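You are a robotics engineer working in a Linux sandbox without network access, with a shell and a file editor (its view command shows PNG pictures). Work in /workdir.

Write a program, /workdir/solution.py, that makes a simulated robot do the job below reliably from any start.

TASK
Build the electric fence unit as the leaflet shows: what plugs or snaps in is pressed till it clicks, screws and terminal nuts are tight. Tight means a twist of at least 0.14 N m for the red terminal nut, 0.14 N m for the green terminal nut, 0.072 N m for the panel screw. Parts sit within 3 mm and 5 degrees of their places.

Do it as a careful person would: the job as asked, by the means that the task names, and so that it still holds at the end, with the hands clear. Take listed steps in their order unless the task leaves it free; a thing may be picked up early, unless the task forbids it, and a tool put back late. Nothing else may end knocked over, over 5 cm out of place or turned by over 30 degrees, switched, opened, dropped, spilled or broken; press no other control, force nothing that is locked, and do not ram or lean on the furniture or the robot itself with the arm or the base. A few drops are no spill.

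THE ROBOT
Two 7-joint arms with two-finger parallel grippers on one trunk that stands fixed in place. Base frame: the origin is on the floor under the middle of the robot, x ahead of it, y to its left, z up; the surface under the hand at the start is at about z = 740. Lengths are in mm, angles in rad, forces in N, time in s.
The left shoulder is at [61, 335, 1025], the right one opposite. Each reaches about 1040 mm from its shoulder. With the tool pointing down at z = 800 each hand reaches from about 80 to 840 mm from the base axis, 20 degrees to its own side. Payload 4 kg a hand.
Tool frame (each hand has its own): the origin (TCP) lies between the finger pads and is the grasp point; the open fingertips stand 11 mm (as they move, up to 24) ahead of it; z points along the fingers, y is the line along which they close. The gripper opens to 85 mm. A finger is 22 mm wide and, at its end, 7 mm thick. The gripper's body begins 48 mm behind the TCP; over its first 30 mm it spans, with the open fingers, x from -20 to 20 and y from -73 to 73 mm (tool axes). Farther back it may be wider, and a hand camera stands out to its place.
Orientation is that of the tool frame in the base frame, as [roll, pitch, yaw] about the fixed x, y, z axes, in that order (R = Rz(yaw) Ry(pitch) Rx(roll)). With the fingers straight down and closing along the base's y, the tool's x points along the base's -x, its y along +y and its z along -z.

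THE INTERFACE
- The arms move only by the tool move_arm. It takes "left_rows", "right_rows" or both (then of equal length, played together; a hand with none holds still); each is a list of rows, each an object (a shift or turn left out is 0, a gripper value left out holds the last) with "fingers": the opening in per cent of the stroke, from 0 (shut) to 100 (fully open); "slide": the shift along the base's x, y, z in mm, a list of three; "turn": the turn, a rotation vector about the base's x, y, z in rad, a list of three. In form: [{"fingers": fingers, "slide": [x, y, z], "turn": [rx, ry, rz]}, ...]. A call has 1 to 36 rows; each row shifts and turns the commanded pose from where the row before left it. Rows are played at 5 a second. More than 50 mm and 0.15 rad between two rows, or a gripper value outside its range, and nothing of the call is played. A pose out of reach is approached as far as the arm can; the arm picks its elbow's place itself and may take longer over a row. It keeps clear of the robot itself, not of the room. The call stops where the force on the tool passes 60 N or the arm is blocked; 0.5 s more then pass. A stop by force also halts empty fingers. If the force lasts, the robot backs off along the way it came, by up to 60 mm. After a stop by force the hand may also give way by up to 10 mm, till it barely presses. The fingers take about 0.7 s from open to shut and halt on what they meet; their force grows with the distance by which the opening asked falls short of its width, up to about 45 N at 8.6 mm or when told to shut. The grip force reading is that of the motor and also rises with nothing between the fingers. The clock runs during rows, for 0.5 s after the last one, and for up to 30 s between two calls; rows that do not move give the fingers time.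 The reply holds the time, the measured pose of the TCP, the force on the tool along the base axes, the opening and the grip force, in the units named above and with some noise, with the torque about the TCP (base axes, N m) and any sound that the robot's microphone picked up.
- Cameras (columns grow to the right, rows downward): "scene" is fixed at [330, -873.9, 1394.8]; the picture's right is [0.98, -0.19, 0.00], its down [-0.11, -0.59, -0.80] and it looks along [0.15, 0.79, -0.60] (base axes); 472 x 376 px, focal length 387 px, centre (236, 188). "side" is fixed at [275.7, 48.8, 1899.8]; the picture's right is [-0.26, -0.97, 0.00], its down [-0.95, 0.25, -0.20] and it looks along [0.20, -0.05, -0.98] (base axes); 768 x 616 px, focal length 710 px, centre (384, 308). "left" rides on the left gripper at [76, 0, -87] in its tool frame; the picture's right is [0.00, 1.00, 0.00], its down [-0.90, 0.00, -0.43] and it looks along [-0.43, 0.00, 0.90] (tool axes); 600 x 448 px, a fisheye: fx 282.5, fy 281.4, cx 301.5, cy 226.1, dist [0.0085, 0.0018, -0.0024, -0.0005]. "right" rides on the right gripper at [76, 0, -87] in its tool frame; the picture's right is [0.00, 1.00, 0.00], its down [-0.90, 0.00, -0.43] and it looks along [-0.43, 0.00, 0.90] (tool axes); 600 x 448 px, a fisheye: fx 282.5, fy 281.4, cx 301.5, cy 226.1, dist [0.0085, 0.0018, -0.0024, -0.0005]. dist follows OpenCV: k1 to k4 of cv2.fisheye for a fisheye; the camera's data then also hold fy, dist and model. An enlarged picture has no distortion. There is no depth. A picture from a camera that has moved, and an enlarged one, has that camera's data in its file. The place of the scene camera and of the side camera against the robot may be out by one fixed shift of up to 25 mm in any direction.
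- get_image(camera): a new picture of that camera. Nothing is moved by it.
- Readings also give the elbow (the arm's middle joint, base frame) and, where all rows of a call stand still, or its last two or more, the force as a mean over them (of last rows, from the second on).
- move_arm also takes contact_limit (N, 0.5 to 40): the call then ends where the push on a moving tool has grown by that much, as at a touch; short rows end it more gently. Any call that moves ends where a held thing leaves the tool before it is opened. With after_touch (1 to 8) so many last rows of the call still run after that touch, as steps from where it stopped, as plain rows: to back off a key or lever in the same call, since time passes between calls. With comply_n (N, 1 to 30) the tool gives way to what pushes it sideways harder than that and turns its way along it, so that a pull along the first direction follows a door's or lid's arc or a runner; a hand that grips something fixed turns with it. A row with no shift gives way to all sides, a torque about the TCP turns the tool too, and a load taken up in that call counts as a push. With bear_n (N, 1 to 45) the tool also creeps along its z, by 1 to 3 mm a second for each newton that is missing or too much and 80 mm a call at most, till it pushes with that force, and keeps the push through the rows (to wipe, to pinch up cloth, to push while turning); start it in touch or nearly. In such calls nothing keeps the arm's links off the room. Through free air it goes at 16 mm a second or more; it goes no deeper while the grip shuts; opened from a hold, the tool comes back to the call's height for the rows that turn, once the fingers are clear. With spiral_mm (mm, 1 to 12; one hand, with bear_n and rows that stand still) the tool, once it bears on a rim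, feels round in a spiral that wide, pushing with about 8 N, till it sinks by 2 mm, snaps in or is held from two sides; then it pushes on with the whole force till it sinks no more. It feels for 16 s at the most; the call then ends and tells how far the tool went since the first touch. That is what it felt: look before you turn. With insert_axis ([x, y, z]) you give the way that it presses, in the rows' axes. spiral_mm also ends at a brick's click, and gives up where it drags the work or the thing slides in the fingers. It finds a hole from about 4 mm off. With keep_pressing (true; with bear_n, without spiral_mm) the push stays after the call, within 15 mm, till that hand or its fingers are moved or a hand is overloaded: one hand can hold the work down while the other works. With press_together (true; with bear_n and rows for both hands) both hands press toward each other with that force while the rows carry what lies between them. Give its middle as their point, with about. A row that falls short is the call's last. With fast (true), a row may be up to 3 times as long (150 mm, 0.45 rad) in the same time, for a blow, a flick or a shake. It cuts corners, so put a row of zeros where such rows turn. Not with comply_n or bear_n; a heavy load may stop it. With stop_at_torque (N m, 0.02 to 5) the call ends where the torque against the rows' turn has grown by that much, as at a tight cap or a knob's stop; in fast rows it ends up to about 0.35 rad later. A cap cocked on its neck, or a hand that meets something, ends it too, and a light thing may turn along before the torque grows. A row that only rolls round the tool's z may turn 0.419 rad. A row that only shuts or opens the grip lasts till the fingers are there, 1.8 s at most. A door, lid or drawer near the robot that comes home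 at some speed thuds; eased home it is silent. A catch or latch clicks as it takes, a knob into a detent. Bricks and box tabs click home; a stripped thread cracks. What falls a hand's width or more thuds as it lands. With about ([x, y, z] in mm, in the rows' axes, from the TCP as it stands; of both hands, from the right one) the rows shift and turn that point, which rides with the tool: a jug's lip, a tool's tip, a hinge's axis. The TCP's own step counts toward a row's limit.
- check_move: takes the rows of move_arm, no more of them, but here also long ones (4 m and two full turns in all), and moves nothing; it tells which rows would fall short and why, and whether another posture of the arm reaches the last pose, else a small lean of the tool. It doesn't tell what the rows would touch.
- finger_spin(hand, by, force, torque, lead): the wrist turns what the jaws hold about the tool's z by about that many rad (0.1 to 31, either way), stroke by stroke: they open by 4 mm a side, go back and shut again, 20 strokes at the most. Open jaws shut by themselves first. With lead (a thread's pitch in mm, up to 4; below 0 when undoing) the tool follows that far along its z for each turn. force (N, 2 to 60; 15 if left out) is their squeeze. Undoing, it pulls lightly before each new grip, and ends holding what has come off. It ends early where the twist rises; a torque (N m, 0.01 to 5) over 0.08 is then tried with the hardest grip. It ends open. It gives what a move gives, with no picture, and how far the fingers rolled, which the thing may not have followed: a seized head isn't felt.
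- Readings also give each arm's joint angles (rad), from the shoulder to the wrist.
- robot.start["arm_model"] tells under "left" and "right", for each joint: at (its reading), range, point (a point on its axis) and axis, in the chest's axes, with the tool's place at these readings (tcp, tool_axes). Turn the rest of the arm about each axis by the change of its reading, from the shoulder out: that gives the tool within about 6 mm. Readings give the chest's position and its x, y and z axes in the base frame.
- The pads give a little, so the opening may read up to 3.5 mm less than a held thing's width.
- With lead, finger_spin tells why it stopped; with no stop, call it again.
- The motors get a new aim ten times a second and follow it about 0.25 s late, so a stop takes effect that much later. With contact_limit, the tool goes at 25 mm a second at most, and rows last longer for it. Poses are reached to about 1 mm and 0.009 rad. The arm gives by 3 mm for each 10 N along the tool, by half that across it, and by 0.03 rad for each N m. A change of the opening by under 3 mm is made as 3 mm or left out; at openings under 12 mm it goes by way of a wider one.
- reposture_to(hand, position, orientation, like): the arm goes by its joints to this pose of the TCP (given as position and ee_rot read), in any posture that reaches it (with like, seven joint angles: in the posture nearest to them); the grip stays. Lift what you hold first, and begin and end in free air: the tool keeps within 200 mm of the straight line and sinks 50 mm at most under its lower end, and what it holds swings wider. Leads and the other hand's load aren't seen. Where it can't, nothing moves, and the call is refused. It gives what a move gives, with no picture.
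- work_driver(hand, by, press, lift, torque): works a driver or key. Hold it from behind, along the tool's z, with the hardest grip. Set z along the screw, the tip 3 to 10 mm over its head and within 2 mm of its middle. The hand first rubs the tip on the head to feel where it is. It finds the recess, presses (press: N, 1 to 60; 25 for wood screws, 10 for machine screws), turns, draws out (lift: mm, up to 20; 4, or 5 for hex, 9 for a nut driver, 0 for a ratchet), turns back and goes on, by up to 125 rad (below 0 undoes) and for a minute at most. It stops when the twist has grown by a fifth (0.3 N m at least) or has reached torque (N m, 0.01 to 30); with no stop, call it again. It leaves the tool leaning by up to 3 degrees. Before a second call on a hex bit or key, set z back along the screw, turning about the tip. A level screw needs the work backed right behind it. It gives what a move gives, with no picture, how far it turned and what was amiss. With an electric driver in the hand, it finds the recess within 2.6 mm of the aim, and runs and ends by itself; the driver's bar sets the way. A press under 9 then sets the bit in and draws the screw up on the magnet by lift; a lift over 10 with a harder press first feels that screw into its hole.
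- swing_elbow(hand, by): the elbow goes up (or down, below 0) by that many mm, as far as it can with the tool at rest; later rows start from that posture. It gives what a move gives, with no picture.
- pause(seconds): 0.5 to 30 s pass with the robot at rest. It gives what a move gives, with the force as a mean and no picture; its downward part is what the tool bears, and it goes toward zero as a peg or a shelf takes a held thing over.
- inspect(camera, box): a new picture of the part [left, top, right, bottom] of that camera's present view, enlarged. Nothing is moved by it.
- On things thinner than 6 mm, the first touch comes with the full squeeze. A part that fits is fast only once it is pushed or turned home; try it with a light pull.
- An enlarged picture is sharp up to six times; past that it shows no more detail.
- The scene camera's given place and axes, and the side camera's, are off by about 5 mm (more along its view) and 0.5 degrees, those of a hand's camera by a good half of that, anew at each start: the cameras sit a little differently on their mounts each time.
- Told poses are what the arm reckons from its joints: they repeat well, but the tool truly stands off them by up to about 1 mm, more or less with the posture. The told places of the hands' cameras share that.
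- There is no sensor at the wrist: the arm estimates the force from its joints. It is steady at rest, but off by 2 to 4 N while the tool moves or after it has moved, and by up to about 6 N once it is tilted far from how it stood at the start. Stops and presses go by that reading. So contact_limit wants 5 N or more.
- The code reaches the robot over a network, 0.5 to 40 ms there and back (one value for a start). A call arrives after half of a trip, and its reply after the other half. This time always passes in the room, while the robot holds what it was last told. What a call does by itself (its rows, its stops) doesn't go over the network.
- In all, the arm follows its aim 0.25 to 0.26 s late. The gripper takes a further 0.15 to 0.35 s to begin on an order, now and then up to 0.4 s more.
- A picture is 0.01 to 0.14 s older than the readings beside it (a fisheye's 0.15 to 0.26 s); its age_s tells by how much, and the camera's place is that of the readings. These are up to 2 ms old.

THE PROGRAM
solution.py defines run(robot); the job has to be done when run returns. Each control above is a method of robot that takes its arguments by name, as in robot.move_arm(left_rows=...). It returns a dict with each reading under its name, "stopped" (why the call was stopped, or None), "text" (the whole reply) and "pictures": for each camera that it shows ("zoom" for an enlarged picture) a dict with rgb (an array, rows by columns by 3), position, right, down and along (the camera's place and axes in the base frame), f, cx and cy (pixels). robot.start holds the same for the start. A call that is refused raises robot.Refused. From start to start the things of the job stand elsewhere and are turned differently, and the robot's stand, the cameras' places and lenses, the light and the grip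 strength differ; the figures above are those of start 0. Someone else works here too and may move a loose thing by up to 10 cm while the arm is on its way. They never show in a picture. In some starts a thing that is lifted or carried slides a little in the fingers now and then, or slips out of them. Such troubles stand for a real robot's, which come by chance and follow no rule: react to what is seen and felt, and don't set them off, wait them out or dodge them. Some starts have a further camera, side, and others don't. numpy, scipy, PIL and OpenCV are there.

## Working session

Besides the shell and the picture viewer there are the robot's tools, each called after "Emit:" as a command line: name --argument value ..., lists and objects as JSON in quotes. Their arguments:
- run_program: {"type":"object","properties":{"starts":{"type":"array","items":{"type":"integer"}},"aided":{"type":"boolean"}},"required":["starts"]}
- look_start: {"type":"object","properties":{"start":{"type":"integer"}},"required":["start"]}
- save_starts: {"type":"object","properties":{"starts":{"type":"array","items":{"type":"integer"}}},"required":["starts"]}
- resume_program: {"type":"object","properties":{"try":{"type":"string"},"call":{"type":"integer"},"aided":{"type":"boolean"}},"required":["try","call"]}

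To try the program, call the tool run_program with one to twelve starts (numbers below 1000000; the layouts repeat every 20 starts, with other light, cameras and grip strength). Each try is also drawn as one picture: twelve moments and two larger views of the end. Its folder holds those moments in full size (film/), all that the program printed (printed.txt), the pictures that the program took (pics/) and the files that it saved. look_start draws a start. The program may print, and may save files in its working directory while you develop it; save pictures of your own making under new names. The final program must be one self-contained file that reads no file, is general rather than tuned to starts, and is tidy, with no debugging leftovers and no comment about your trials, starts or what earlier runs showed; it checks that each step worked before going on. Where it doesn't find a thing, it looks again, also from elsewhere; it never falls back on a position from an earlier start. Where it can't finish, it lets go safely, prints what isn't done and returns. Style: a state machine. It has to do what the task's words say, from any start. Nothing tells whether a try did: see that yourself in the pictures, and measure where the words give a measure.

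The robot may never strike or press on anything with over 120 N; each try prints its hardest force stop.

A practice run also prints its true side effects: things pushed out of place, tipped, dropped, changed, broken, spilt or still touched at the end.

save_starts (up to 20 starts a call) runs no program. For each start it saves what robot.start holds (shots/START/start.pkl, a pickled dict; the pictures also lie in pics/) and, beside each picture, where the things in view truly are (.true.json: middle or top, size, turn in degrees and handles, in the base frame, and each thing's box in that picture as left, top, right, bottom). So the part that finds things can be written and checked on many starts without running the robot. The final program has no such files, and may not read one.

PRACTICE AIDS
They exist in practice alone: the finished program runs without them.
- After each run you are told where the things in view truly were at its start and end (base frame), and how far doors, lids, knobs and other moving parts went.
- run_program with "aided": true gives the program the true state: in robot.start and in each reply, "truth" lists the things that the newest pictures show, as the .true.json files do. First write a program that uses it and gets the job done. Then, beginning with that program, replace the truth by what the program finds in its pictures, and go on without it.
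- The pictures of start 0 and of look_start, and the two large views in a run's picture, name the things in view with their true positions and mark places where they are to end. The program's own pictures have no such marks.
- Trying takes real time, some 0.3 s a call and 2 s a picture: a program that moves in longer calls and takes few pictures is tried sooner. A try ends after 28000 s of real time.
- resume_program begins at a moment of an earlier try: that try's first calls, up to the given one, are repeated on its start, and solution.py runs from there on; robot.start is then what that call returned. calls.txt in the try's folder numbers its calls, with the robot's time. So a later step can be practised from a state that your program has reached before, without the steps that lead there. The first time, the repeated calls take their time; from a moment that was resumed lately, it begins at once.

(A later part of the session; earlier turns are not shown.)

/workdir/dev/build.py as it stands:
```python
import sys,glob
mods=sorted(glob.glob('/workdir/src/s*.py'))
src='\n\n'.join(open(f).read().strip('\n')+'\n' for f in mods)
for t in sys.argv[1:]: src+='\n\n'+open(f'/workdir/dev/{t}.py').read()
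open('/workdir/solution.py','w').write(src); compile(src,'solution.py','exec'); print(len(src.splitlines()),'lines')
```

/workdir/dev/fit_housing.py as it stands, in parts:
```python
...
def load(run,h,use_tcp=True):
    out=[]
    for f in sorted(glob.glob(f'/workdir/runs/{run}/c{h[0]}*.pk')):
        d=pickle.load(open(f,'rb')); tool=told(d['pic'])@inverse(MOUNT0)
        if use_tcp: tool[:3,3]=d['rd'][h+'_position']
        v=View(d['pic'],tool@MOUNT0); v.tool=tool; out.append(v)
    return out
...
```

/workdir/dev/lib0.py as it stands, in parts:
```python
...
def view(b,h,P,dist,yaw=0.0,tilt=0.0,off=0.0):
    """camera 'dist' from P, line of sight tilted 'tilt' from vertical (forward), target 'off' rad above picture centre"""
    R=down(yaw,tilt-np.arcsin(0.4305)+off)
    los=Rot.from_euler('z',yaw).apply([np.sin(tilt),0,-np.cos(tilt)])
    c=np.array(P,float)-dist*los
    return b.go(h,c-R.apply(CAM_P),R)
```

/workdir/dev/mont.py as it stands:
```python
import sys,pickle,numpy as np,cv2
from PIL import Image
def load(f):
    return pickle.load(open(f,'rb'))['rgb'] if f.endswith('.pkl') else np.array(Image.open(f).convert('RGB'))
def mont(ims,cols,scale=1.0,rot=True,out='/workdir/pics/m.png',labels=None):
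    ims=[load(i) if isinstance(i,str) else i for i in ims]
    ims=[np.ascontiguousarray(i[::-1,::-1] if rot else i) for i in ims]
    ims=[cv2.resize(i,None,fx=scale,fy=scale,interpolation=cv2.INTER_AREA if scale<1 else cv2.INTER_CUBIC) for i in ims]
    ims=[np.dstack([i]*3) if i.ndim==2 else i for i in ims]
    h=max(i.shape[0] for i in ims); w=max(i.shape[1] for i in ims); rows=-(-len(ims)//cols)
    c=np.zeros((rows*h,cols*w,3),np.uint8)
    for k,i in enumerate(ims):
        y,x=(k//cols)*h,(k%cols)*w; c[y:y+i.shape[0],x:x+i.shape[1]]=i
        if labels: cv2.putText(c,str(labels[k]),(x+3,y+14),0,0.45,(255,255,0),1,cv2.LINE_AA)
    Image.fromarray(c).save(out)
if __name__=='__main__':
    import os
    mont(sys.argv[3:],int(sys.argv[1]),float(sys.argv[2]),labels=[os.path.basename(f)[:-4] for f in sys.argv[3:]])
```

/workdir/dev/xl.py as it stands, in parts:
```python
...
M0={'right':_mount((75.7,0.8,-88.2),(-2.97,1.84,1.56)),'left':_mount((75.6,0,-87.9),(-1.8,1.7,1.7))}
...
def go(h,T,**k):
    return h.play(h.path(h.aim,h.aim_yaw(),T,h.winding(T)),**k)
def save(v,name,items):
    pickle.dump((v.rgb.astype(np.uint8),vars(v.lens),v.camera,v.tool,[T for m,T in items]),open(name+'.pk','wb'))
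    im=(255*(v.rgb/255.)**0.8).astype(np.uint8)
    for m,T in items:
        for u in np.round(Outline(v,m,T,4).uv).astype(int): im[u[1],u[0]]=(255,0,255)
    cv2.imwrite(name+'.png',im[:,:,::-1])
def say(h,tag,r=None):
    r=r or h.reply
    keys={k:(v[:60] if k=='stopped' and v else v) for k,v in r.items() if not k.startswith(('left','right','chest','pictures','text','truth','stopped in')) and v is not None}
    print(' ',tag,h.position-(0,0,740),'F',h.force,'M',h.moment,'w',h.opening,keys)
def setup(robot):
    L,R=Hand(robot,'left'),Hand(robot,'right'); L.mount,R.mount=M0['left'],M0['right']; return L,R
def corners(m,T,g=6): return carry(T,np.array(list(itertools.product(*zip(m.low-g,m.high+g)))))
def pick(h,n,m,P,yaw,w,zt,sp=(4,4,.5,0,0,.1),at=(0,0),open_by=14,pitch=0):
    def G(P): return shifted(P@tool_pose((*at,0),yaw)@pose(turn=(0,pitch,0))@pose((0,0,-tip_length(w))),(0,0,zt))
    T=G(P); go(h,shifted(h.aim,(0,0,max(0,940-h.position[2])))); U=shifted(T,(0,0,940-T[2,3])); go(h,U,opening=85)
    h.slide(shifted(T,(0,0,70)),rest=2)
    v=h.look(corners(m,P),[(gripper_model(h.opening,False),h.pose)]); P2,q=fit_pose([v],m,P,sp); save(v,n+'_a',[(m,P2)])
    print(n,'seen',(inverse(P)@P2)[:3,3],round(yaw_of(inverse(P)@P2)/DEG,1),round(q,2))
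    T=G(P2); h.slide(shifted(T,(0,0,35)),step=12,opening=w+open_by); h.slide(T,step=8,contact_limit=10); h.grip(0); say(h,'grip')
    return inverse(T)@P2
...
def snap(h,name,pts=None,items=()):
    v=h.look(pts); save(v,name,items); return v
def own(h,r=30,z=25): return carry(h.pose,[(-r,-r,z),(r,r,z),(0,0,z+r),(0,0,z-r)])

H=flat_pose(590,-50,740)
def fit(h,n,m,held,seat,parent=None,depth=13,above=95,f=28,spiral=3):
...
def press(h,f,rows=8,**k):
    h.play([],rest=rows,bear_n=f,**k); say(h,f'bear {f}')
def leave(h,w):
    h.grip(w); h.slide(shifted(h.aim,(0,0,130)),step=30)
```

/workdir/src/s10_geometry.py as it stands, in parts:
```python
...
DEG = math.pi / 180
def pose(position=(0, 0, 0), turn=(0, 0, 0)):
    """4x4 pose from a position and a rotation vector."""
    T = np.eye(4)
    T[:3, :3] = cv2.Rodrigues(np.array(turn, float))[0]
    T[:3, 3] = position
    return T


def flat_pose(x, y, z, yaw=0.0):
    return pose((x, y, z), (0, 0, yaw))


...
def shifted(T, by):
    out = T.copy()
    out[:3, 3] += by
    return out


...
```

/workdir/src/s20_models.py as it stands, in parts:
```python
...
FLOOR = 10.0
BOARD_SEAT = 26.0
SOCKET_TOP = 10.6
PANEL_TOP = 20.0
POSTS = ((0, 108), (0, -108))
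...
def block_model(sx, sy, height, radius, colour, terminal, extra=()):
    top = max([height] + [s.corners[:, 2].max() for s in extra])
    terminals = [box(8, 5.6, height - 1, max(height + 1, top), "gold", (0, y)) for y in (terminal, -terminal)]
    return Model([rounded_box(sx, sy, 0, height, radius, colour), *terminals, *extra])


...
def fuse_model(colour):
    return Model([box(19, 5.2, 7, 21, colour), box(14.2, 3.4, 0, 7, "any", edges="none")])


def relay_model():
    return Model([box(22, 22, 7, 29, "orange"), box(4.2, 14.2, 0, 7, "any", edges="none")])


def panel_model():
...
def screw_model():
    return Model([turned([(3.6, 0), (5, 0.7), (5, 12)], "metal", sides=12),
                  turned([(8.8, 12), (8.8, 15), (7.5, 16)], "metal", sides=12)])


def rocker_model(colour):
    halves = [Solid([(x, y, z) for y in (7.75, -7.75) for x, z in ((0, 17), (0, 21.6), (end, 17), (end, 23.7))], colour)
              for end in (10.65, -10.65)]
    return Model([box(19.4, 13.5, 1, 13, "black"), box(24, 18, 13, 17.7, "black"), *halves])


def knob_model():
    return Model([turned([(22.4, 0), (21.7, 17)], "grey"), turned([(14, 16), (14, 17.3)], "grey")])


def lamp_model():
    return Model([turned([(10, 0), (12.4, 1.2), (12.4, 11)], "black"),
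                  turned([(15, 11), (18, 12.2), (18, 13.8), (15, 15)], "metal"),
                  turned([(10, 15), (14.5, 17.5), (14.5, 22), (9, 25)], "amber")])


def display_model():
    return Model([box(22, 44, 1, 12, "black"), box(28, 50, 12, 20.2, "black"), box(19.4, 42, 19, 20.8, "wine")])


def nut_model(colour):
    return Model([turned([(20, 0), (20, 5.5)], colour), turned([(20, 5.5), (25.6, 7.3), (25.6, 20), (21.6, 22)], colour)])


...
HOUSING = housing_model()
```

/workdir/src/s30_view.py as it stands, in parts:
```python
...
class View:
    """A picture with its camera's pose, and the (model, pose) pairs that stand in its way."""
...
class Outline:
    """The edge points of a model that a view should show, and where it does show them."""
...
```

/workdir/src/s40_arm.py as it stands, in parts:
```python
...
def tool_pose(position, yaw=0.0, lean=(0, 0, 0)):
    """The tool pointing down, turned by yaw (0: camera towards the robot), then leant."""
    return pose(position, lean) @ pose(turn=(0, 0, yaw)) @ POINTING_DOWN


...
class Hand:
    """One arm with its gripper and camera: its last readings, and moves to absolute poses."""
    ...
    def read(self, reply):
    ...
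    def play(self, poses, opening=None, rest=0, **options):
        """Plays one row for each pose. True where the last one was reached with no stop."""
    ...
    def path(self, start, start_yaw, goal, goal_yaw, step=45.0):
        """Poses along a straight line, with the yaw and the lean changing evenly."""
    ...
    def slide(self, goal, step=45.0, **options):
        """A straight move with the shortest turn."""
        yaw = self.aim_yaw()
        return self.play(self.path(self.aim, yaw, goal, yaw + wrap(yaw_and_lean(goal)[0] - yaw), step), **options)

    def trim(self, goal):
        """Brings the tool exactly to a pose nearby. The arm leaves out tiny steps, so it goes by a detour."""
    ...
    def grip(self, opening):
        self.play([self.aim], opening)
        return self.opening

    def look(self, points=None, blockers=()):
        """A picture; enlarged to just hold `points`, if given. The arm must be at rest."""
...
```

View /workdir/pics/m.png

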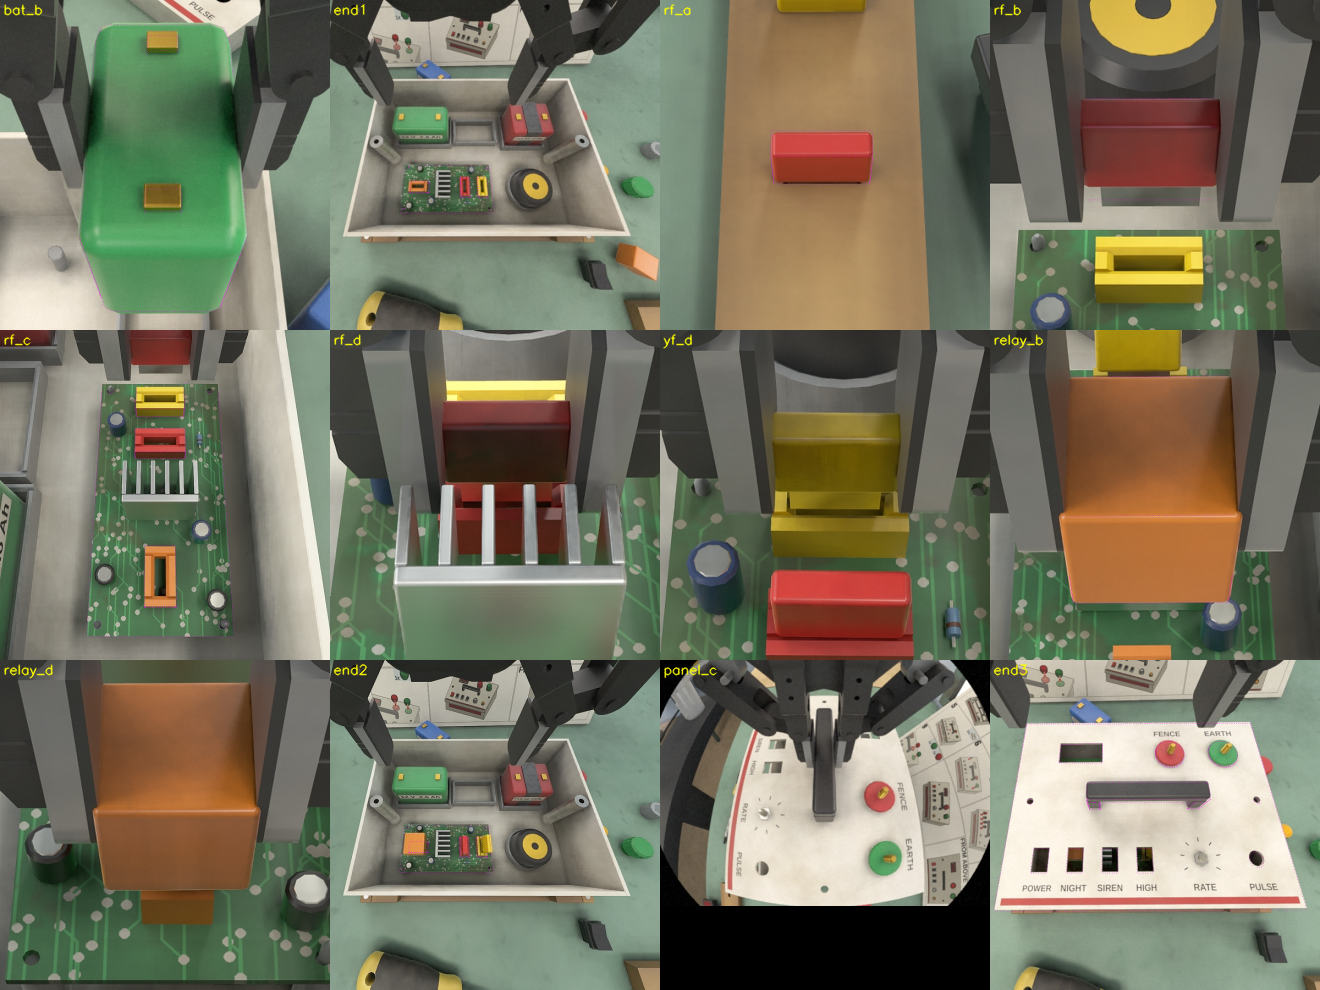

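```bash
cd /workdir; cat >> dev/dv.py <<'EOF'
def ldpk(f):
    rgb,lens,cam,tool,Ts=pickle.load(open(f if f[0]=='/' else '/workdir/runs/'+f+'.pk','rb'))
    v=View(dict(rgb=rgb,f=1,cx=0,cy=0),cam); vars(v.lens).update(lens); v.tool=tool; v.Ts=Ts; return v
def draw2(view,items,gamma=0.8,col=(255,0,255)):
    im=(255*(view.rgb/255.)**gamma).astype(np.uint8)
    for m,T in items:
        for u in np.round(Outline(view,m,T,6).uv).astype(int): im[u[1]:u[1]+2,u[0]:u[0]+2]=col
    return im
EOF
cd dev; cat > t4.py <<'EOF'
from dv import *
b=block_model(38,70,53,4.3,'green',24.2); r=relay_model(); f=fuse_model('red')
ims=[]
for n,m in (('bat_a',b),('relay_a',r),('relay_b',r),('rf_b',f)):
    v=ldpk('013_start0/'+n); T=v.Ts[0].copy()
    if n.endswith('a'): T[2,3]=740
    ims.append(draw2(v,[(m,T)]))
mont(ims,2,1)
EOF
python3 t4.py
```

```text
(no output)
```

View /workdir/pics/m.png

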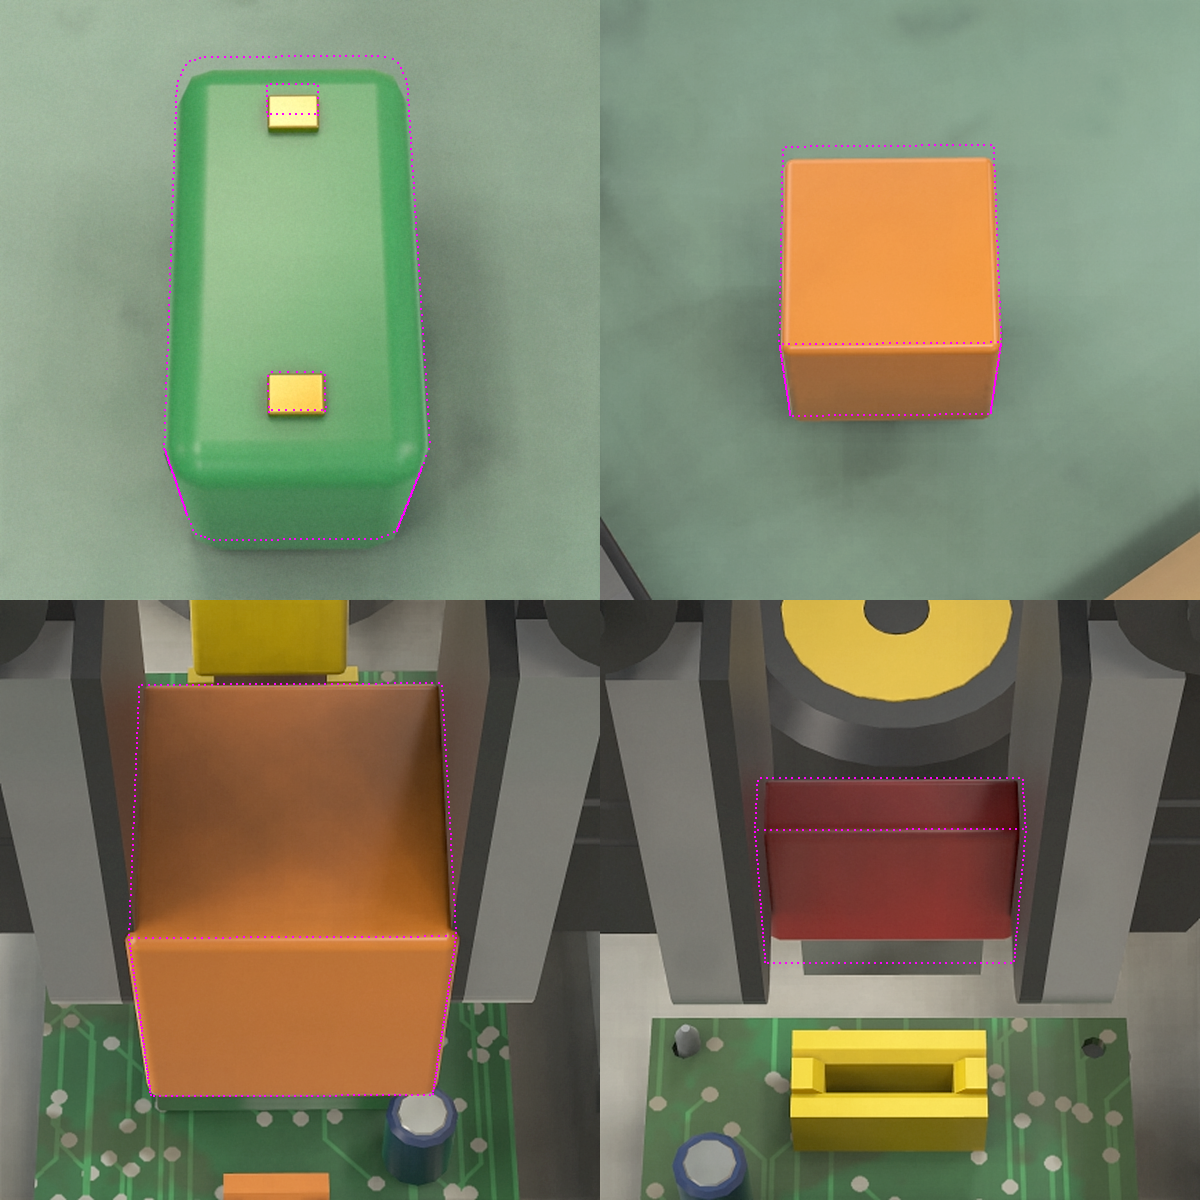

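```bash
cd /workdir
sed -i 's/BOARD_SEAT = 26.0/BOARD_SEAT = 28.0/; s/PANEL_TOP = 20.0/PANEL_TOP = 18.0/' src/s20_models.py
cat > dev/x6.py <<'EOF'
def ramp(h):
    for f in (9,13,17,21,25,29):
        press(h,f,4)
        if 'heard' in h.reply: break
def run(robot):
    L,R=setup(robot)
    pm=panel_model(); P=H@flat_pose(0,0,68); Z=PANEL_TOP; rd=(4,4,.5,0,0,0)
    m=screw_model()
    held=pick(R,'screw',m,flat_pose(513,-205,740,0),0,8.8,12,sp=rd); T=fit(R,'screw',m,held,flat_pose(0,-108,Z-12),(pm,P),depth=12,above=40,f=0,spiral=0); snap(R,'screw_d',own(R,20,28))
    R.play([],rest=4,bear_n=8,spiral_mm=2); say(R,'spiral'); snap(R,'screw_e',own(R,20,28))
    for k in range(2):
        R.read(robot.finger_spin(hand='right',by=25,force=20,torque=0.1,lead=0.8)); say(R,'spin'); print(R.reply['text'][-500:]); R.aim=R.pose.copy(); snap(R,'screw_f%d'%k,own(R,20,28))
    leave(R,20)
    m=rocker_model('black')
    held=pick(R,'rocker',m,flat_pose(462,-178,740,0),-math.pi/2,24,14); fit(R,'rocker',m,held,flat_pose(-52,2,Z-13),(pm,P),above=40,f=0,spiral=0); ramp(R); leave(R,30)
    m=knob_model()
    held=pick(R,'knob',m,flat_pose(604.5,-324,740,0),0,22,6,sp=rd); fit(R,'knob',m,held,flat_pose(-52,-46,Z+3),(pm,P),above=40,f=0,spiral=0); ramp(R); leave(R,28)
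    m=lamp_model()
    held=pick(R,'lamp',m,flat_pose(573,-222,740,0),-math.pi/2,14.5,16,sp=rd); fit(R,'lamp',m,held,flat_pose(-52,-94,Z-11),(pm,P),depth=11,above=40,f=0,spiral=0); ramp(R); leave(R,22)
    m=nut_model('green')
    held=pick(R,'nut',m,flat_pose(553.5,-270,740,0),0,25.6,9,sp=rd); fit(R,'nut',m,held,flat_pose(50,-85,Z+2),(pm,P),depth=18,above=40,f=0,spiral=0); snap(R,'nut_d',own(R,25,28))
    R.play([],rest=4,bear_n=8,spiral_mm=2); say(R,'spiral')
    for k in range(2):
        R.read(robot.finger_spin(hand='right',by=25,force=20,torque=0.2,lead=1.0)); say(R,'spin'); R.aim=R.pose.copy(); snap(R,'nut_f%d'%k,own(R,25,28))
    leave(R,40)
    go(R,tool_pose((600,-20,960),0),opening=85,rest=3); v=R.look(corners(HOUSING,H)); save(v,'end3',[(pm,P)])
EOF
python3 dev/build.py xl x6
```

```text
682 lines
```

Emit:
resume_program --try "013_start0" --call 181

```text
start 0: the program ran to its end; ended at 626 s after 125 calls; force stops 2, the hardest at 69 N; side effects: none; picture: runs/014_start0/film.png
truly, at the start (base frame, mm): battery pack middle [439.0, 191.0, 767.0], turned 95.0 degrees; pulse capacitor middle [723.0, 9.0, 764.0], turned 47.0 degrees; pulse transformer middle [665.0, -491.0, 766.0], turned -16.0 degrees; round siren middle [413.0, -490.0, 758.0], turned -80.0 degrees; control board middle [418.0, 337.0, 756.0], turned 69.0 degrees; fence unit panel middle [648.0, 346.0, 766.0], turned -47.0 degrees; plug-in relay middle [474.0, -225.0, 754.0], turned -34.0 degrees; red fuse middle [415.0, -275.0, 759.0], turned -90.0 degrees; yellow fuse middle [415.0, -315.0, 759.0], turned -90.0 degrees; panel screw middle [594.0, -470.0, 748.0], turned -163.0 degrees; rocker switch middle [619.0, -423.0, 752.0], turned 12.0 degrees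; rocker switch middle [606.0, -368.0, 752.0], turned -163.0 degrees; rocker switch middle [462.0, -178.0, 752.0], turned -90.0 degrees; rocker switch middle [463.0, -418.0, 752.0], turned 128.0 degrees; voltage display middle [365.0, -282.0, 750.0], turned 102.0 degrees; pulse lamp middle [573.0, -222.0, 752.0], turned 73.0 degrees
truly, at the end (base frame, mm): battery pack middle [630.0, 19.0, 777.0], turned 90.0 degrees; pulse capacitor middle [723.0, 9.0, 764.0], turned 47.0 degrees; pulse transformer middle [630.0, -122.0, 776.0], turned -90.0 degrees; round siren middle [551.0, -118.0, 768.0], turned -110.0 degrees; control board middle [551.0, -14.0, 784.0], turned -90.0 degrees; fence unit panel middle [591.0, -50.0, 834.0], turned -90.0 degrees; plug-in relay middle [551.0, 20.0, 786.0], turned -89.0 degrees; red fuse middle [551.0, -36.0, 783.0], turned -90.0 degrees; yellow fuse middle [553.0, -60.0, 786.0], turned -90.0 degrees; panel screw middle [594.0, -470.0, 748.0], turned -163.0 degrees; rocker switch middle [619.0, -423.0, 752.0], turned 12.0 degrees; rocker switch middle [606.0, -368.0, 752.0], turned -163.0 degrees; rocker switch middle [462.0, -178.0, 752.0], turned -90.0 degrees; rocker switch middle [463.0, -418.0, 752.0], turned 128.0 degrees; voltage display middle [365.0, -282.0, 750.0], turned 102.0 degrees; pulse lamp middle [539.0, -144.0, 829.0], turned 73.0 degrees
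.7] M [ 0.1  -0.18  0.25] w 22.0 {'time': 420.0, 'stops so far': '2, the hardest at 69 N'}
  bear 17 [536.8 -94.7 117.8] F [-4.3 -4.3 17. ] M [ 0.17 -0.15  0.29] w 22.0 {'time': 421.4, 'heard': 'snap', 'stops so far': '2, the hardest at 69 N'}
lamp seen [-0.35  0.2   0.59] 0.0 0.93
  grip [ 572.1 -221.2   41. ] F [0.4 0.5 1. ] M [0.1  0.02 0.24] w 14.4 {'time': 434.6, 'stops so far': '2, the hardest at 69 N'}
  in hand [-0.01 -0.9   0.09] [-0.48 -0.09  0.69] 0.81
  parent [590.05 -48.98 808.29] -0.33 0.86
  goal [ 537.6  -142.12  116.11]
  over [ 537.9 -142.3  132.3] F [ 0.1  0.  -0.7] M [0.09 0.06 0.37] w 14.4 {'time': 445.5, 'stops so far': '2, the hardest at 69 N'}
  touch [ 537.6 -141.9  118.2] F [-0.1 -0.5  1.3] M [0.22 0.06 0.23] w 14.4 {'stopped': 'stopped in row 7 (right hand): the force on the tool changed', 'time': 447.5, 'stops so far': '2, the hardest at 69 N'}
  bear 9 [ 538.1 -141.7  118. ] F [-1.7 -1.5  9.3] M [0.19 0.12 0.24] w 14.4 {'time': 448.8, 'stops so far': '2, the hardest at 69 N'}
  bear 13 [ 538.1 -141.7  117.9] F [-2.5 -1.2 12.6] M [0.22 0.14 0.22] w 14.4 {'time': 450.1, 'stops so far': '2, the hardest at 69 N'}
  bear 17 [ 537.7 -141.7  117. ] F [-4.2 -2.9 16.1] M [0.   0.17 0.35] w 14.4 {'time': 451.4, 'heard': 'snap', 'stops so far': '2, the hardest at 69 N'}
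nut seen [-2.54  1.12  0.4 ] -0.0 0.95
  grip [ 552.1 -268.2   33.3] F [ 0.4 -0.4  0.6] M [0.12 0.19 0.33] w 25.6 {'time': 464.9, 'stops so far': '2, the hardest at 69 N'}
  in hand [-0.03 -0.14 -0.36] [-0.24 -1.96  0.05] 0.78
  parent [589.88 -49.42 808.35] -0.35 0.86
  goal [ 640.56 -134.73  122.12]
  over [ 640.8 -134.8  144.3] F [-1.2 -0.1 -0.2] M [ 0.26 -0.2   0.29] w 25.6 {'time': 473.7, 'stops so far': '2, the hardest at 69 N'}
  touch [ 640.6 -134.8  130.2] F [ 0.2 -1.5  0.6] M [0.26 0.08 0.3 ] w 25.6 {'stopped': 'stopped in row 8 (right hand): the force on the tool changed', 'time': 475.9, 'stops so far': '2, the hardest at 69 N'}
  spiral [ 640.1 -135.   129.8] F [ 3.7 -2.2  8.8] M [0.27 0.29 0.24] w 25.2 {'time': 493.1, 'the right tool went since the first touch': [-0.6, -0.3, -0.3], 'stops so far': '2, the hardest at 69 N'}
  spin [ 639.8 -136.2  128. ] F [ 0.6 -0.9  0.2] M [0.06 0.22 0.24] w 38.0 {'time': 560.1, 'stops so far': '2, the hardest at 69 N', 'fingers rolled': 17.977, 'strokes': 6}
  spin [ 642.1 -135.2  125.7] F [0.  0.2 0. ] M [0.06 0.06 0.2 ] w 38.0 {'time': 620.2, 'stops so far': '2, the hardest at 69 N', 'fingers rolled': 13.09, 'strokes': 5}
```

```bash
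cd /workdir/runs/014_start0; sed -e "s/'stopped': 'stopped in row [0-9]* (.* hand): \(the force\|it sank\)[^']*'/\1/; s/ M \[[^]]*\]//; s/, 'stops so far[^}]*//" printed.txt | cut -c1-260 | grep -v '^\(left\|right\|chest\)' | head -52; python3 ../../dev/mont.py 4 0.55 screw_a.png screw_b.png screw_d.png screw_e.png screw_f0.png screw_f1.png rocker_b.png knob_b.png nut_d.png nut_f0.png nut_f1.png end3.png; head -24 calls.txt | tr '\n' ';'
```

```text
screw seen [-0.62  0.1  -0.17] -0.0 0.91
  grip [ 514.2 -179.6  110. ] F [-0.2  2.5  3.6] w 0.0 {'time': 323.6}
  in hand [0. 0. 0.] [0. 0. 0.] 0.0
  parent [590.13 -50.75 808.4 ] 0.48 0.81
  goal [ 591.03 -158.74  111.35]
  over [ 590.7 -158.7  128.7] F [-0.4 -1.   0.5] w 0.0 {'time': 334.2}
  touch [ 590.6 -158.4  110.6] F [ 0.1 -0.7  0.8] w 0.0 {the force, 'time': 336.6}
  spiral [ 589.1 -158.1  110.5] F [ 1.7 -3.   7.8] w 0.0 {'time': 353.8, 'the right tool went since the first touch': [-1.5, 0.2, 0.0]}
  spin [ 587.7 -157.5  110.6] F [-0.5 -1.  -0.3] w 0.0 {'stopped': 'the jaws are shut, and hold nothing', 'time': 355.9}
rot: [-3.138, -0.001, -3.136]
stops so far: 1, the hardest at 69 N
fingers rolled: 0.0
strokes: 0
stopped: the jaws are shut, and hold nothing
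  spin [ 588.2 -157.5  110.6] F [ 0.  -0.6 -0.9] w 0.0 {'stopped': 'the jaws are shut, and hold nothing', 'time': 358.0}
_rot: [-3.138, 0.0, -3.136]
stops so far: 1, the hardest at 69 N
fingers rolled: 0.0
strokes: 0
stopped: the jaws are shut, and hold nothing
rocker seen [-0.64 -0.19 -1.19] -0.4 0.71
  grip [ 487.  -177.5  101. ] F [-0.6  0.   1.2] w 0.0 {'time': 370.8}
  in hand [ 0.06  1.75 -0.07] [ 0.13 -0.2  -0.36] 0.42
  parent [590.01 -49.36 808.42] -0.25 0.88
  goal [538.1  -48.79 112.02]
  over [538.1 -48.9 130.6] F [-1.4 -0.5 -0.2] w 0.0 {'time': 381.8}
  touch [538.1 -48.7 110.7] F [-1.2 -2.2  0.6] w 0.0 {the force, 'time': 384.1}
  bear 9 [538.1 -48.6 110.6] F [-3.2 -3.7  8.6] w 0.0 {'time': 385.5}
  bear 13 [538.1 -48.6 110.6] F [-4.5 -4.7 13.6] w 0.0 {'time': 386.8}
  bear 17 [538.1 -48.6 110.6] F [-5.3 -5.3 17. ] w 0.0 {'time': 388.2}
  bear 21 [538.1 -48.6 110.6] F [-6.7 -6.3 22. ] w 0.0 {'time': 389.5}
  bear 25 [538.1 -48.5 110.5] F [-7.5 -7.  25.2] w 0.0 {'time': 390.8}
  bear 29 [538.1 -48.5 110.5] F [-8.9 -8.  30.1] w 0.0 {'time': 392.1}
knob seen [-0.77  1.59 -0.08] 0.0 0.94
  grip [ 602.8 -322.1   28.8] F [ 0.9 -0.1 -0.6] w 22.0 {'time': 406.0}
  in hand [ 1.87 -0.    0.17] [ 0.19 -0.87 -0.15] 0.99
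  parent [590.04 -49.32 808.25] -0.29 0.81
  goal [536.4  -94.96 119.75]
  over [536.2 -94.8 138.3] F [ 0.2 -1.7 -1.2] w 22.0 {'time': 415.0}
  touch [536.7 -94.7 119.1] F [-1.9 -0.4  1.1] w 22.0 {the force, 'time': 417.4}
  bear 9 [537.  -94.4 118.8] F [-3.7 -1.7  9.4] w 22.0 {'time': 418.7}
  bear 13 [536.9 -94.3 118.8] F [-3.2 -2.5 12.7] w 22.0 {'time': 420.0}
  bear 17 [536.8 -94.7 117.8] F [-4.3 -4.3 17. ] w 22.0 {'time': 421.4, 'heard': 'snap'}
lamp seen [-0.35  0.2   0.59] 0.0 0.93
  grip [ 572.1 -221.2   41. ] F [0.4 0.5 1. ] w 14.4 {'time': 434.6}
  in hand [-0.01 -0.9   0.09] [-0.48 -0.09  0.69] 0.81
  parent [590.05 -48.98 808.29] -0.33 0.86
  goal [ 537.6  -142.12  116.11]
  over [ 537.9 -142.3  132.3] F [ 0.1  0.  -0.7] w 14.4 {'time': 445.5}
  touch [ 537.6 -141.9  118.2] F [-0.1 -0.5  1.3] w 14.4 {the force, 'time': 447.5}
  bear 9 [ 538.1 -141.7  118. ] F [-1.7 -1.5  9.3] w 14.4 {'time': 448.8}
  bear 13 [ 538.1 -141.7  117.9] F [-2.5 -1.2 12.6] w 14.4 {'time': 450.1}
1 0.1 s get_image;2 0.1 s get_image;3 2.7 s move_arm;4 3.5 s move_arm;5 5.6 s move_arm;6 6.9 s move_arm;7 7.0 s inspect;8 8.3 s move_arm;9 10.2 s move_arm;10 12.0 s move_arm;11 13.9 s move_arm;12 16.8 s move_arm;13 18.1 s move_arm;14 18.2 s inspect;15 18.3 s get_image;16 20.3 s move_arm;17 21.6 s move_arm;18 22.9 s move_arm;19 24.3 s move_arm;20 25.6 s move_arm;21 27.9 s move_arm;22 30.0 s move_arm;23 32.0 s move_arm;24 33.5 s move_arm;
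```

View /workdir/pics/m.png

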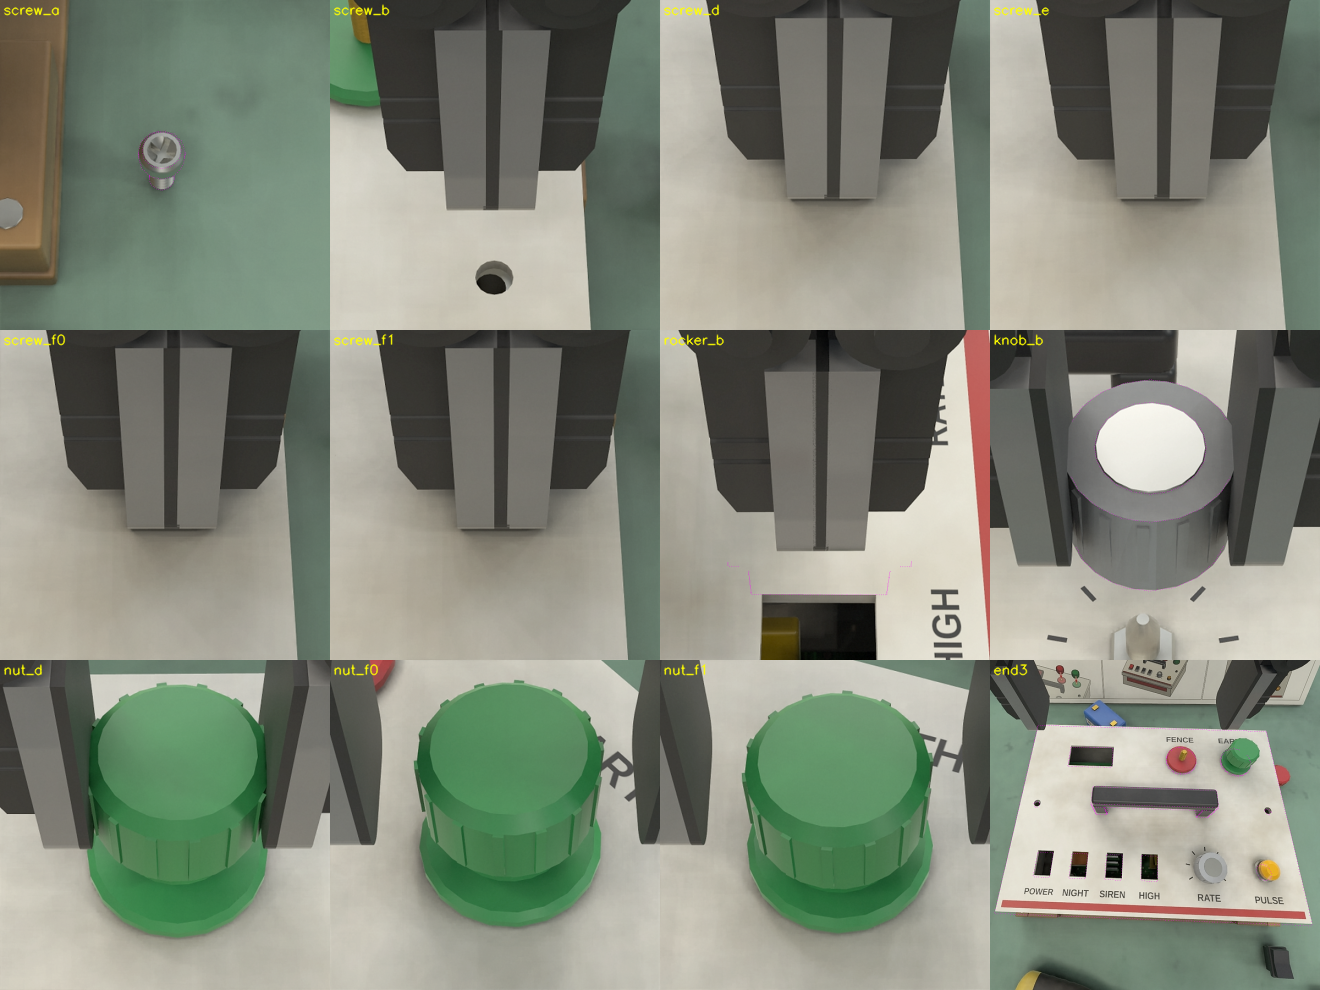

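```bash
cd /workdir; tail -2 runs/014_start0/calls.txt; cat > dev/x7.py <<'EOF'
def ramp(h):
    for f in (9,13,17,21,25,29):
        press(h,f,4)
        if 'heard' in h.reply: break
def run(robot):
    L,R=setup(robot)
    pm=panel_model(); P=H@flat_pose(0,0,68); Z=PANEL_TOP; rd=(4,4,.5,0,0,0)
    m=screw_model()
    held=pick(R,'screw',m,flat_pose(594,-470,740,0),0,8.8,12,sp=rd); T=fit(R,'screw',m,held,flat_pose(0,-108,Z-12,-math.pi/2),(pm,P),depth=12,above=40,f=0,spiral=0); snap(R,'screw_d',own(R,20,28))
    press(R,6,4)
    for k in range(3):
        R.read(robot.finger_spin(hand='right',by=25,force=20,torque=0.1,lead=0.8)); say(R,'spin'); print(R.reply['stopped']); R.aim=R.pose.copy(); snap(R,'screw_f%d'%k,own(R,20,28))
        if R.reply['stopped']: break
    leave(R,20)
    go(R,tool_pose((641,-135,900),-0.3),opening=40); R.slide(tool_pose((641,-135,740+126),-0.3),step=8,contact_limit=8); say(R,'at nut')
    for k in range(3):
        R.read(robot.finger_spin(hand='right',by=25,force=20,torque=0.2,lead=1.0)); say(R,'spin'); print(R.reply['stopped']); R.aim=R.pose.copy(); snap(R,'nut_f%d'%k,own(R,25,28))
        if R.reply['stopped']: break
    leave(R,40)
    m=rocker_model('black')
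    held=pick(R,'rocker',m,flat_pose(463,-418,740,38*DEG),-math.pi/2,24,14); fit(R,'rocker',m,held,flat_pose(-52,2,Z-13),(pm,P),above=40,f=0,spiral=0); ramp(R); leave(R,30)
    held=pick(R,'rocker2',m,flat_pose(606,-368,740,-73*DEG),math.pi/2,24,14); fit(R,'rocker2',m,held,flat_pose(-52,32,Z-13,math.pi),(pm,P),above=40,f=0,spiral=0); ramp(R); leave(R,30)
    m=display_model()
    held=pick(R,'disp',m,flat_pose(365,-282,740,192*DEG),math.pi/2,28,13,open_by=8); fit(R,'disp',m,held,flat_pose(52,62,Z-12,math.pi),(pm,P),above=40,f=0,spiral=0); ramp(R); leave(R,34)
    go(R,tool_pose((600,-20,960),0),opening=85,rest=3); v=R.look(corners(HOUSING,H)); save(v,'end3',[(pm,P)])
EOF
python3 dev/build.py xl x7
```

```text
305 625.9 s move_arm
306 625.9 s inspect
681 lines
```

Emit:
resume_program --try "014_start0" --call 306

```text
start 0: the program crashed; ended at 643 s after 16 calls; force stops 2, the hardest at 69 N; side effects: none; picture: runs/015_start0/film.png
truly, at the start (base frame, mm): battery pack middle [439.0, 191.0, 767.0], turned 95.0 degrees; pulse capacitor middle [723.0, 9.0, 764.0], turned 47.0 degrees; pulse transformer middle [665.0, -491.0, 766.0], turned -16.0 degrees; round siren middle [413.0, -490.0, 758.0], turned -80.0 degrees; control board middle [418.0, 337.0, 756.0], turned 69.0 degrees; fence unit panel middle [648.0, 346.0, 766.0], turned -47.0 degrees; plug-in relay middle [474.0, -225.0, 754.0], turned -34.0 degrees; red fuse middle [415.0, -275.0, 759.0], turned -90.0 degrees; yellow fuse middle [415.0, -315.0, 759.0], turned -90.0 degrees; panel screw middle [594.0, -470.0, 748.0], turned -163.0 degrees; rocker switch middle [619.0, -423.0, 752.0], turned 12.0 degrees; rocker switch middle [606.0, -368.0, 752.0], turned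 -163.0 degrees; rocker switch middle [462.0, -178.0, 752.0], turned -90.0 degrees; rocker switch middle [463.0, -418.0, 752.0], turned 128.0 degrees; voltage display middle [365.0, -282.0, 750.0], turned 102.0 degrees; pulse lamp middle [573.0, -222.0, 752.0], turned 73.0 degrees
truly, at the end (base frame, mm): battery pack middle [630.0, 19.0, 777.0], turned 90.0 degrees; pulse capacitor middle [723.0, 9.0, 764.0], turned 47.0 degrees; round siren middle [551.0, -118.0, 768.0], turned -110.0 degrees; control board middle [551.0, -14.0, 784.0], turned -90.0 degrees; fence unit panel middle [591.0, -50.0, 834.0], turned -90.0 degrees; plug-in relay middle [551.0, 20.0, 786.0], turned -89.0 degrees; panel screw middle [590.0, -462.0, 743.0], turned -161.0 degrees; panel screw middle [513.0, -205.0, 748.0], turned 155.0 degrees; rocker switch middle [619.0, -423.0, 752.0], turned 12.0 degrees; rocker switch middle [606.0, -368.0, 752.0], turned -163.0 degrees; rocker switch middle [462.0, -178.0, 752.0], turned -90.0 degrees; rocker switch middle [463.0, -418.0, 752.0], turned 128.0 degrees; voltage display middle [365.0, -282.0, 750.0], turned 102.0 degrees; pulse lamp middle [539.0, -144.0, 829.0], turned 73.0 degrees; rate knob middle [539.0, -96.0, 837.0], turned -57.0 degrees; red terminal nut middle [659.0, -221.0, 750.0], turned 2.0 degrees
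screw seen [-0.66 -0.56  0.02] -0.0 0.94
  grip [ 593.9 -470.3   40. ] F [ 0.8 -1.7  3.7] M [0.2  0.12 0.2 ] w 0.0 {'time': 635.9, 'stops so far': '2, the hardest at 69 N'}
  in hand [0. 0. 0.] [0. 0. 0.] 0.0
  parent [590.5  -50.63 808.28] -0.04 0.88
  goal [ 590.42 -158.63  111.23]
Traceback (most recent call last):
  File "solution.py", line 665, in run
    held=pick(R,'screw',m,flat_pose(594,-470,740,0),0,8.8,12,sp=rd); T=fit(R,'screw',m,held,flat_pose(0,-108,Z-12,-math.pi/2),(pm,P),depth=12,above=40,f=0,spiral=0); snap(R,'screw_d',own(R,20,28))
                                                                       ~~~^^^^^^^^^^^^^^^^^^^^^^^^^^^^^^^^^^^^^^^^^^^^^^^^^^^^^^^^^^^^^^^^^^^^^^^^^^^^^^^^^^^^^^^^^^
  File "solution.py", line 646, in fit
    h.slide(shifted(T,(0,0,depth+5)),step=15,rest=1); h.trim(shifted(T,(0,0,depth+5))); say(h,'over'); h.aim=h.pose.copy(); h.slide(shifted(h.aim,(0,0,-depth-10)),step=3,contact_limit=6); say(h,'touch')
                                                      ~~~~~~^^^^^^^^^^^^^^^^^^^^^^^^^^
  File "solution.py", line 577, in trim
    self.play([detour, goal], rest=2)
    ~~~~~~~~~^^^^^^^^^^^^^^^^^^^^^^^^
  File "solution.py", line 541, in play
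    reply = self.read(self.robot.move_arm(**{self.name + "_rows": rows}, **options))
                      ~~~~~~~~~~~~~~~~~~~^^^^^^^^^^^^^^^^^^^^^^^^^^^^^^^^^^^^^^^^^^
Refused: row 1 steps farther than a row can; nothing moved
```

```bash
cd /workdir/runs/015_start0; tail -17 calls.txt | tr '\n' ';'; ls . film; python3 ../../dev/mont.py 3 0.7 screw_a.png screw_b.png screw_c.png; cp /workdir/pics/m.png /workdir/pics/m1.png; python3 - <<'EOF'
import sys; sys.path.insert(0,'/workdir/dev')
from mont import mont; import glob
f=sorted(glob.glob('film/*.png')); mont(f[-12:][4:12],4,0.7,rot=False)
EOF
```

```text
305 625.9 s move_arm;306 625.9 s inspect;307 626.0 s get_image;308 626.0 s get_image;309 626.8 s move_arm;310 629.3 s move_arm;311 630.8 s move_arm;312 630.9 s inspect;313 632.6 s move_arm;314 634.5 s move_arm;315 635.9 s move_arm;316 638.4 s move_arm;317 641.1 s move_arm;318 641.8 s move_arm;319 641.8 s inspect;320 641.9 s get_image;321 642.7 s move_arm;.:
calls.txt
film
film.png
pics
printed.txt
screw_a.pk
screw_a.png
screw_b.pk
screw_b.png
screw_c.pk
screw_c.png
solution.py

film:
00_311s.png
01_328s.png
02_354s.png
03_374s.png
04_394s.png
05_417s.png
06_440s.png
07_464s.png
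08_493s.png
09_560s.png
10_620s.png
11_643s.png
```

View /workdir/pics/m1.png

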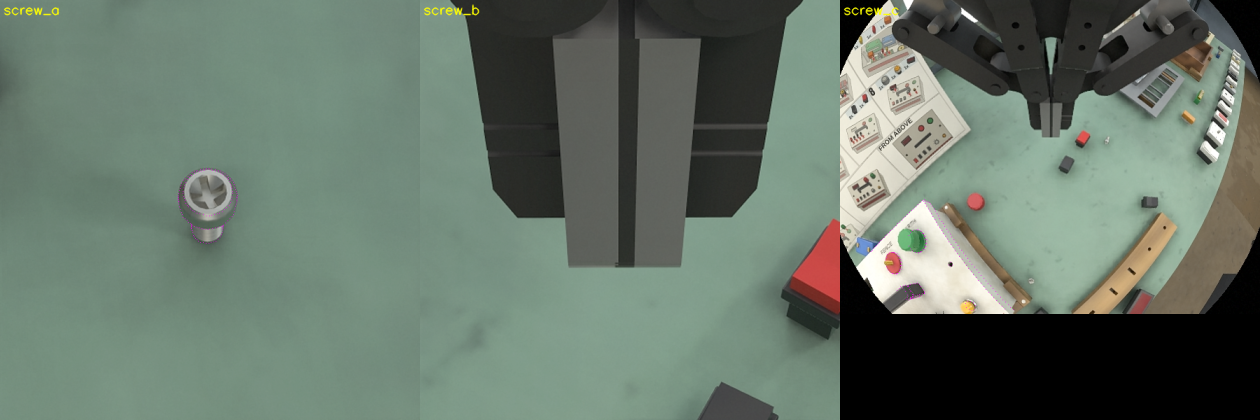

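View /workdir/pics/m.png

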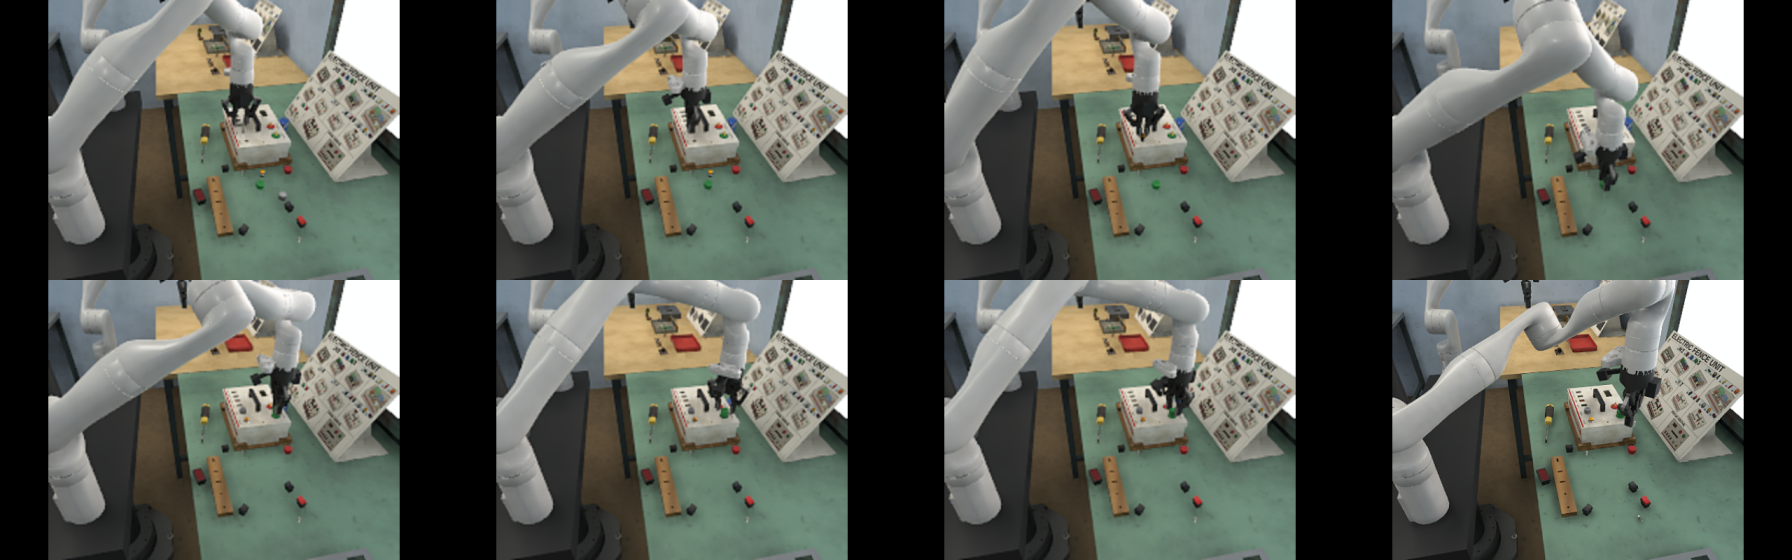

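```bash
cd /workdir; cat > dev/x8.py <<'EOF'
def run(robot):
    R=Hand(robot,'right'); R.mount=M0['right']; say(R,'start'); print(R.reply['right_joint angles'],R.reply['right_elbow'])
    pm=panel_model(); P=H@flat_pose(0,0,68); Z=PANEL_TOP
    T=tool_pose((593.34,-470.56,740+12+24.95),0)
    R.slide(shifted(T,(0,0,35)),step=12,opening=22.8); say(R,'35'); snap(R,'a',own(R,25,35))
    R.slide(T,step=8,contact_limit=10); say(R,'down'); snap(R,'b',own(R,20,28))
    R.trim(T); say(R,'trim')
    R.grip(0); say(R,'grip'); snap(R,'c',own(R,20,28))
    R.slide(shifted(R.aim,(0,0,200))); say(R,'up')
    go(R,tool_pose((590,-158,960),-math.pi/2)); say(R,'over'); print(R.reply['text'][-300:],R.reply['right_joint angles'],R.reply['right_elbow'])
EOF
python3 dev/build.py xl x8
```

```text
666 lines
```

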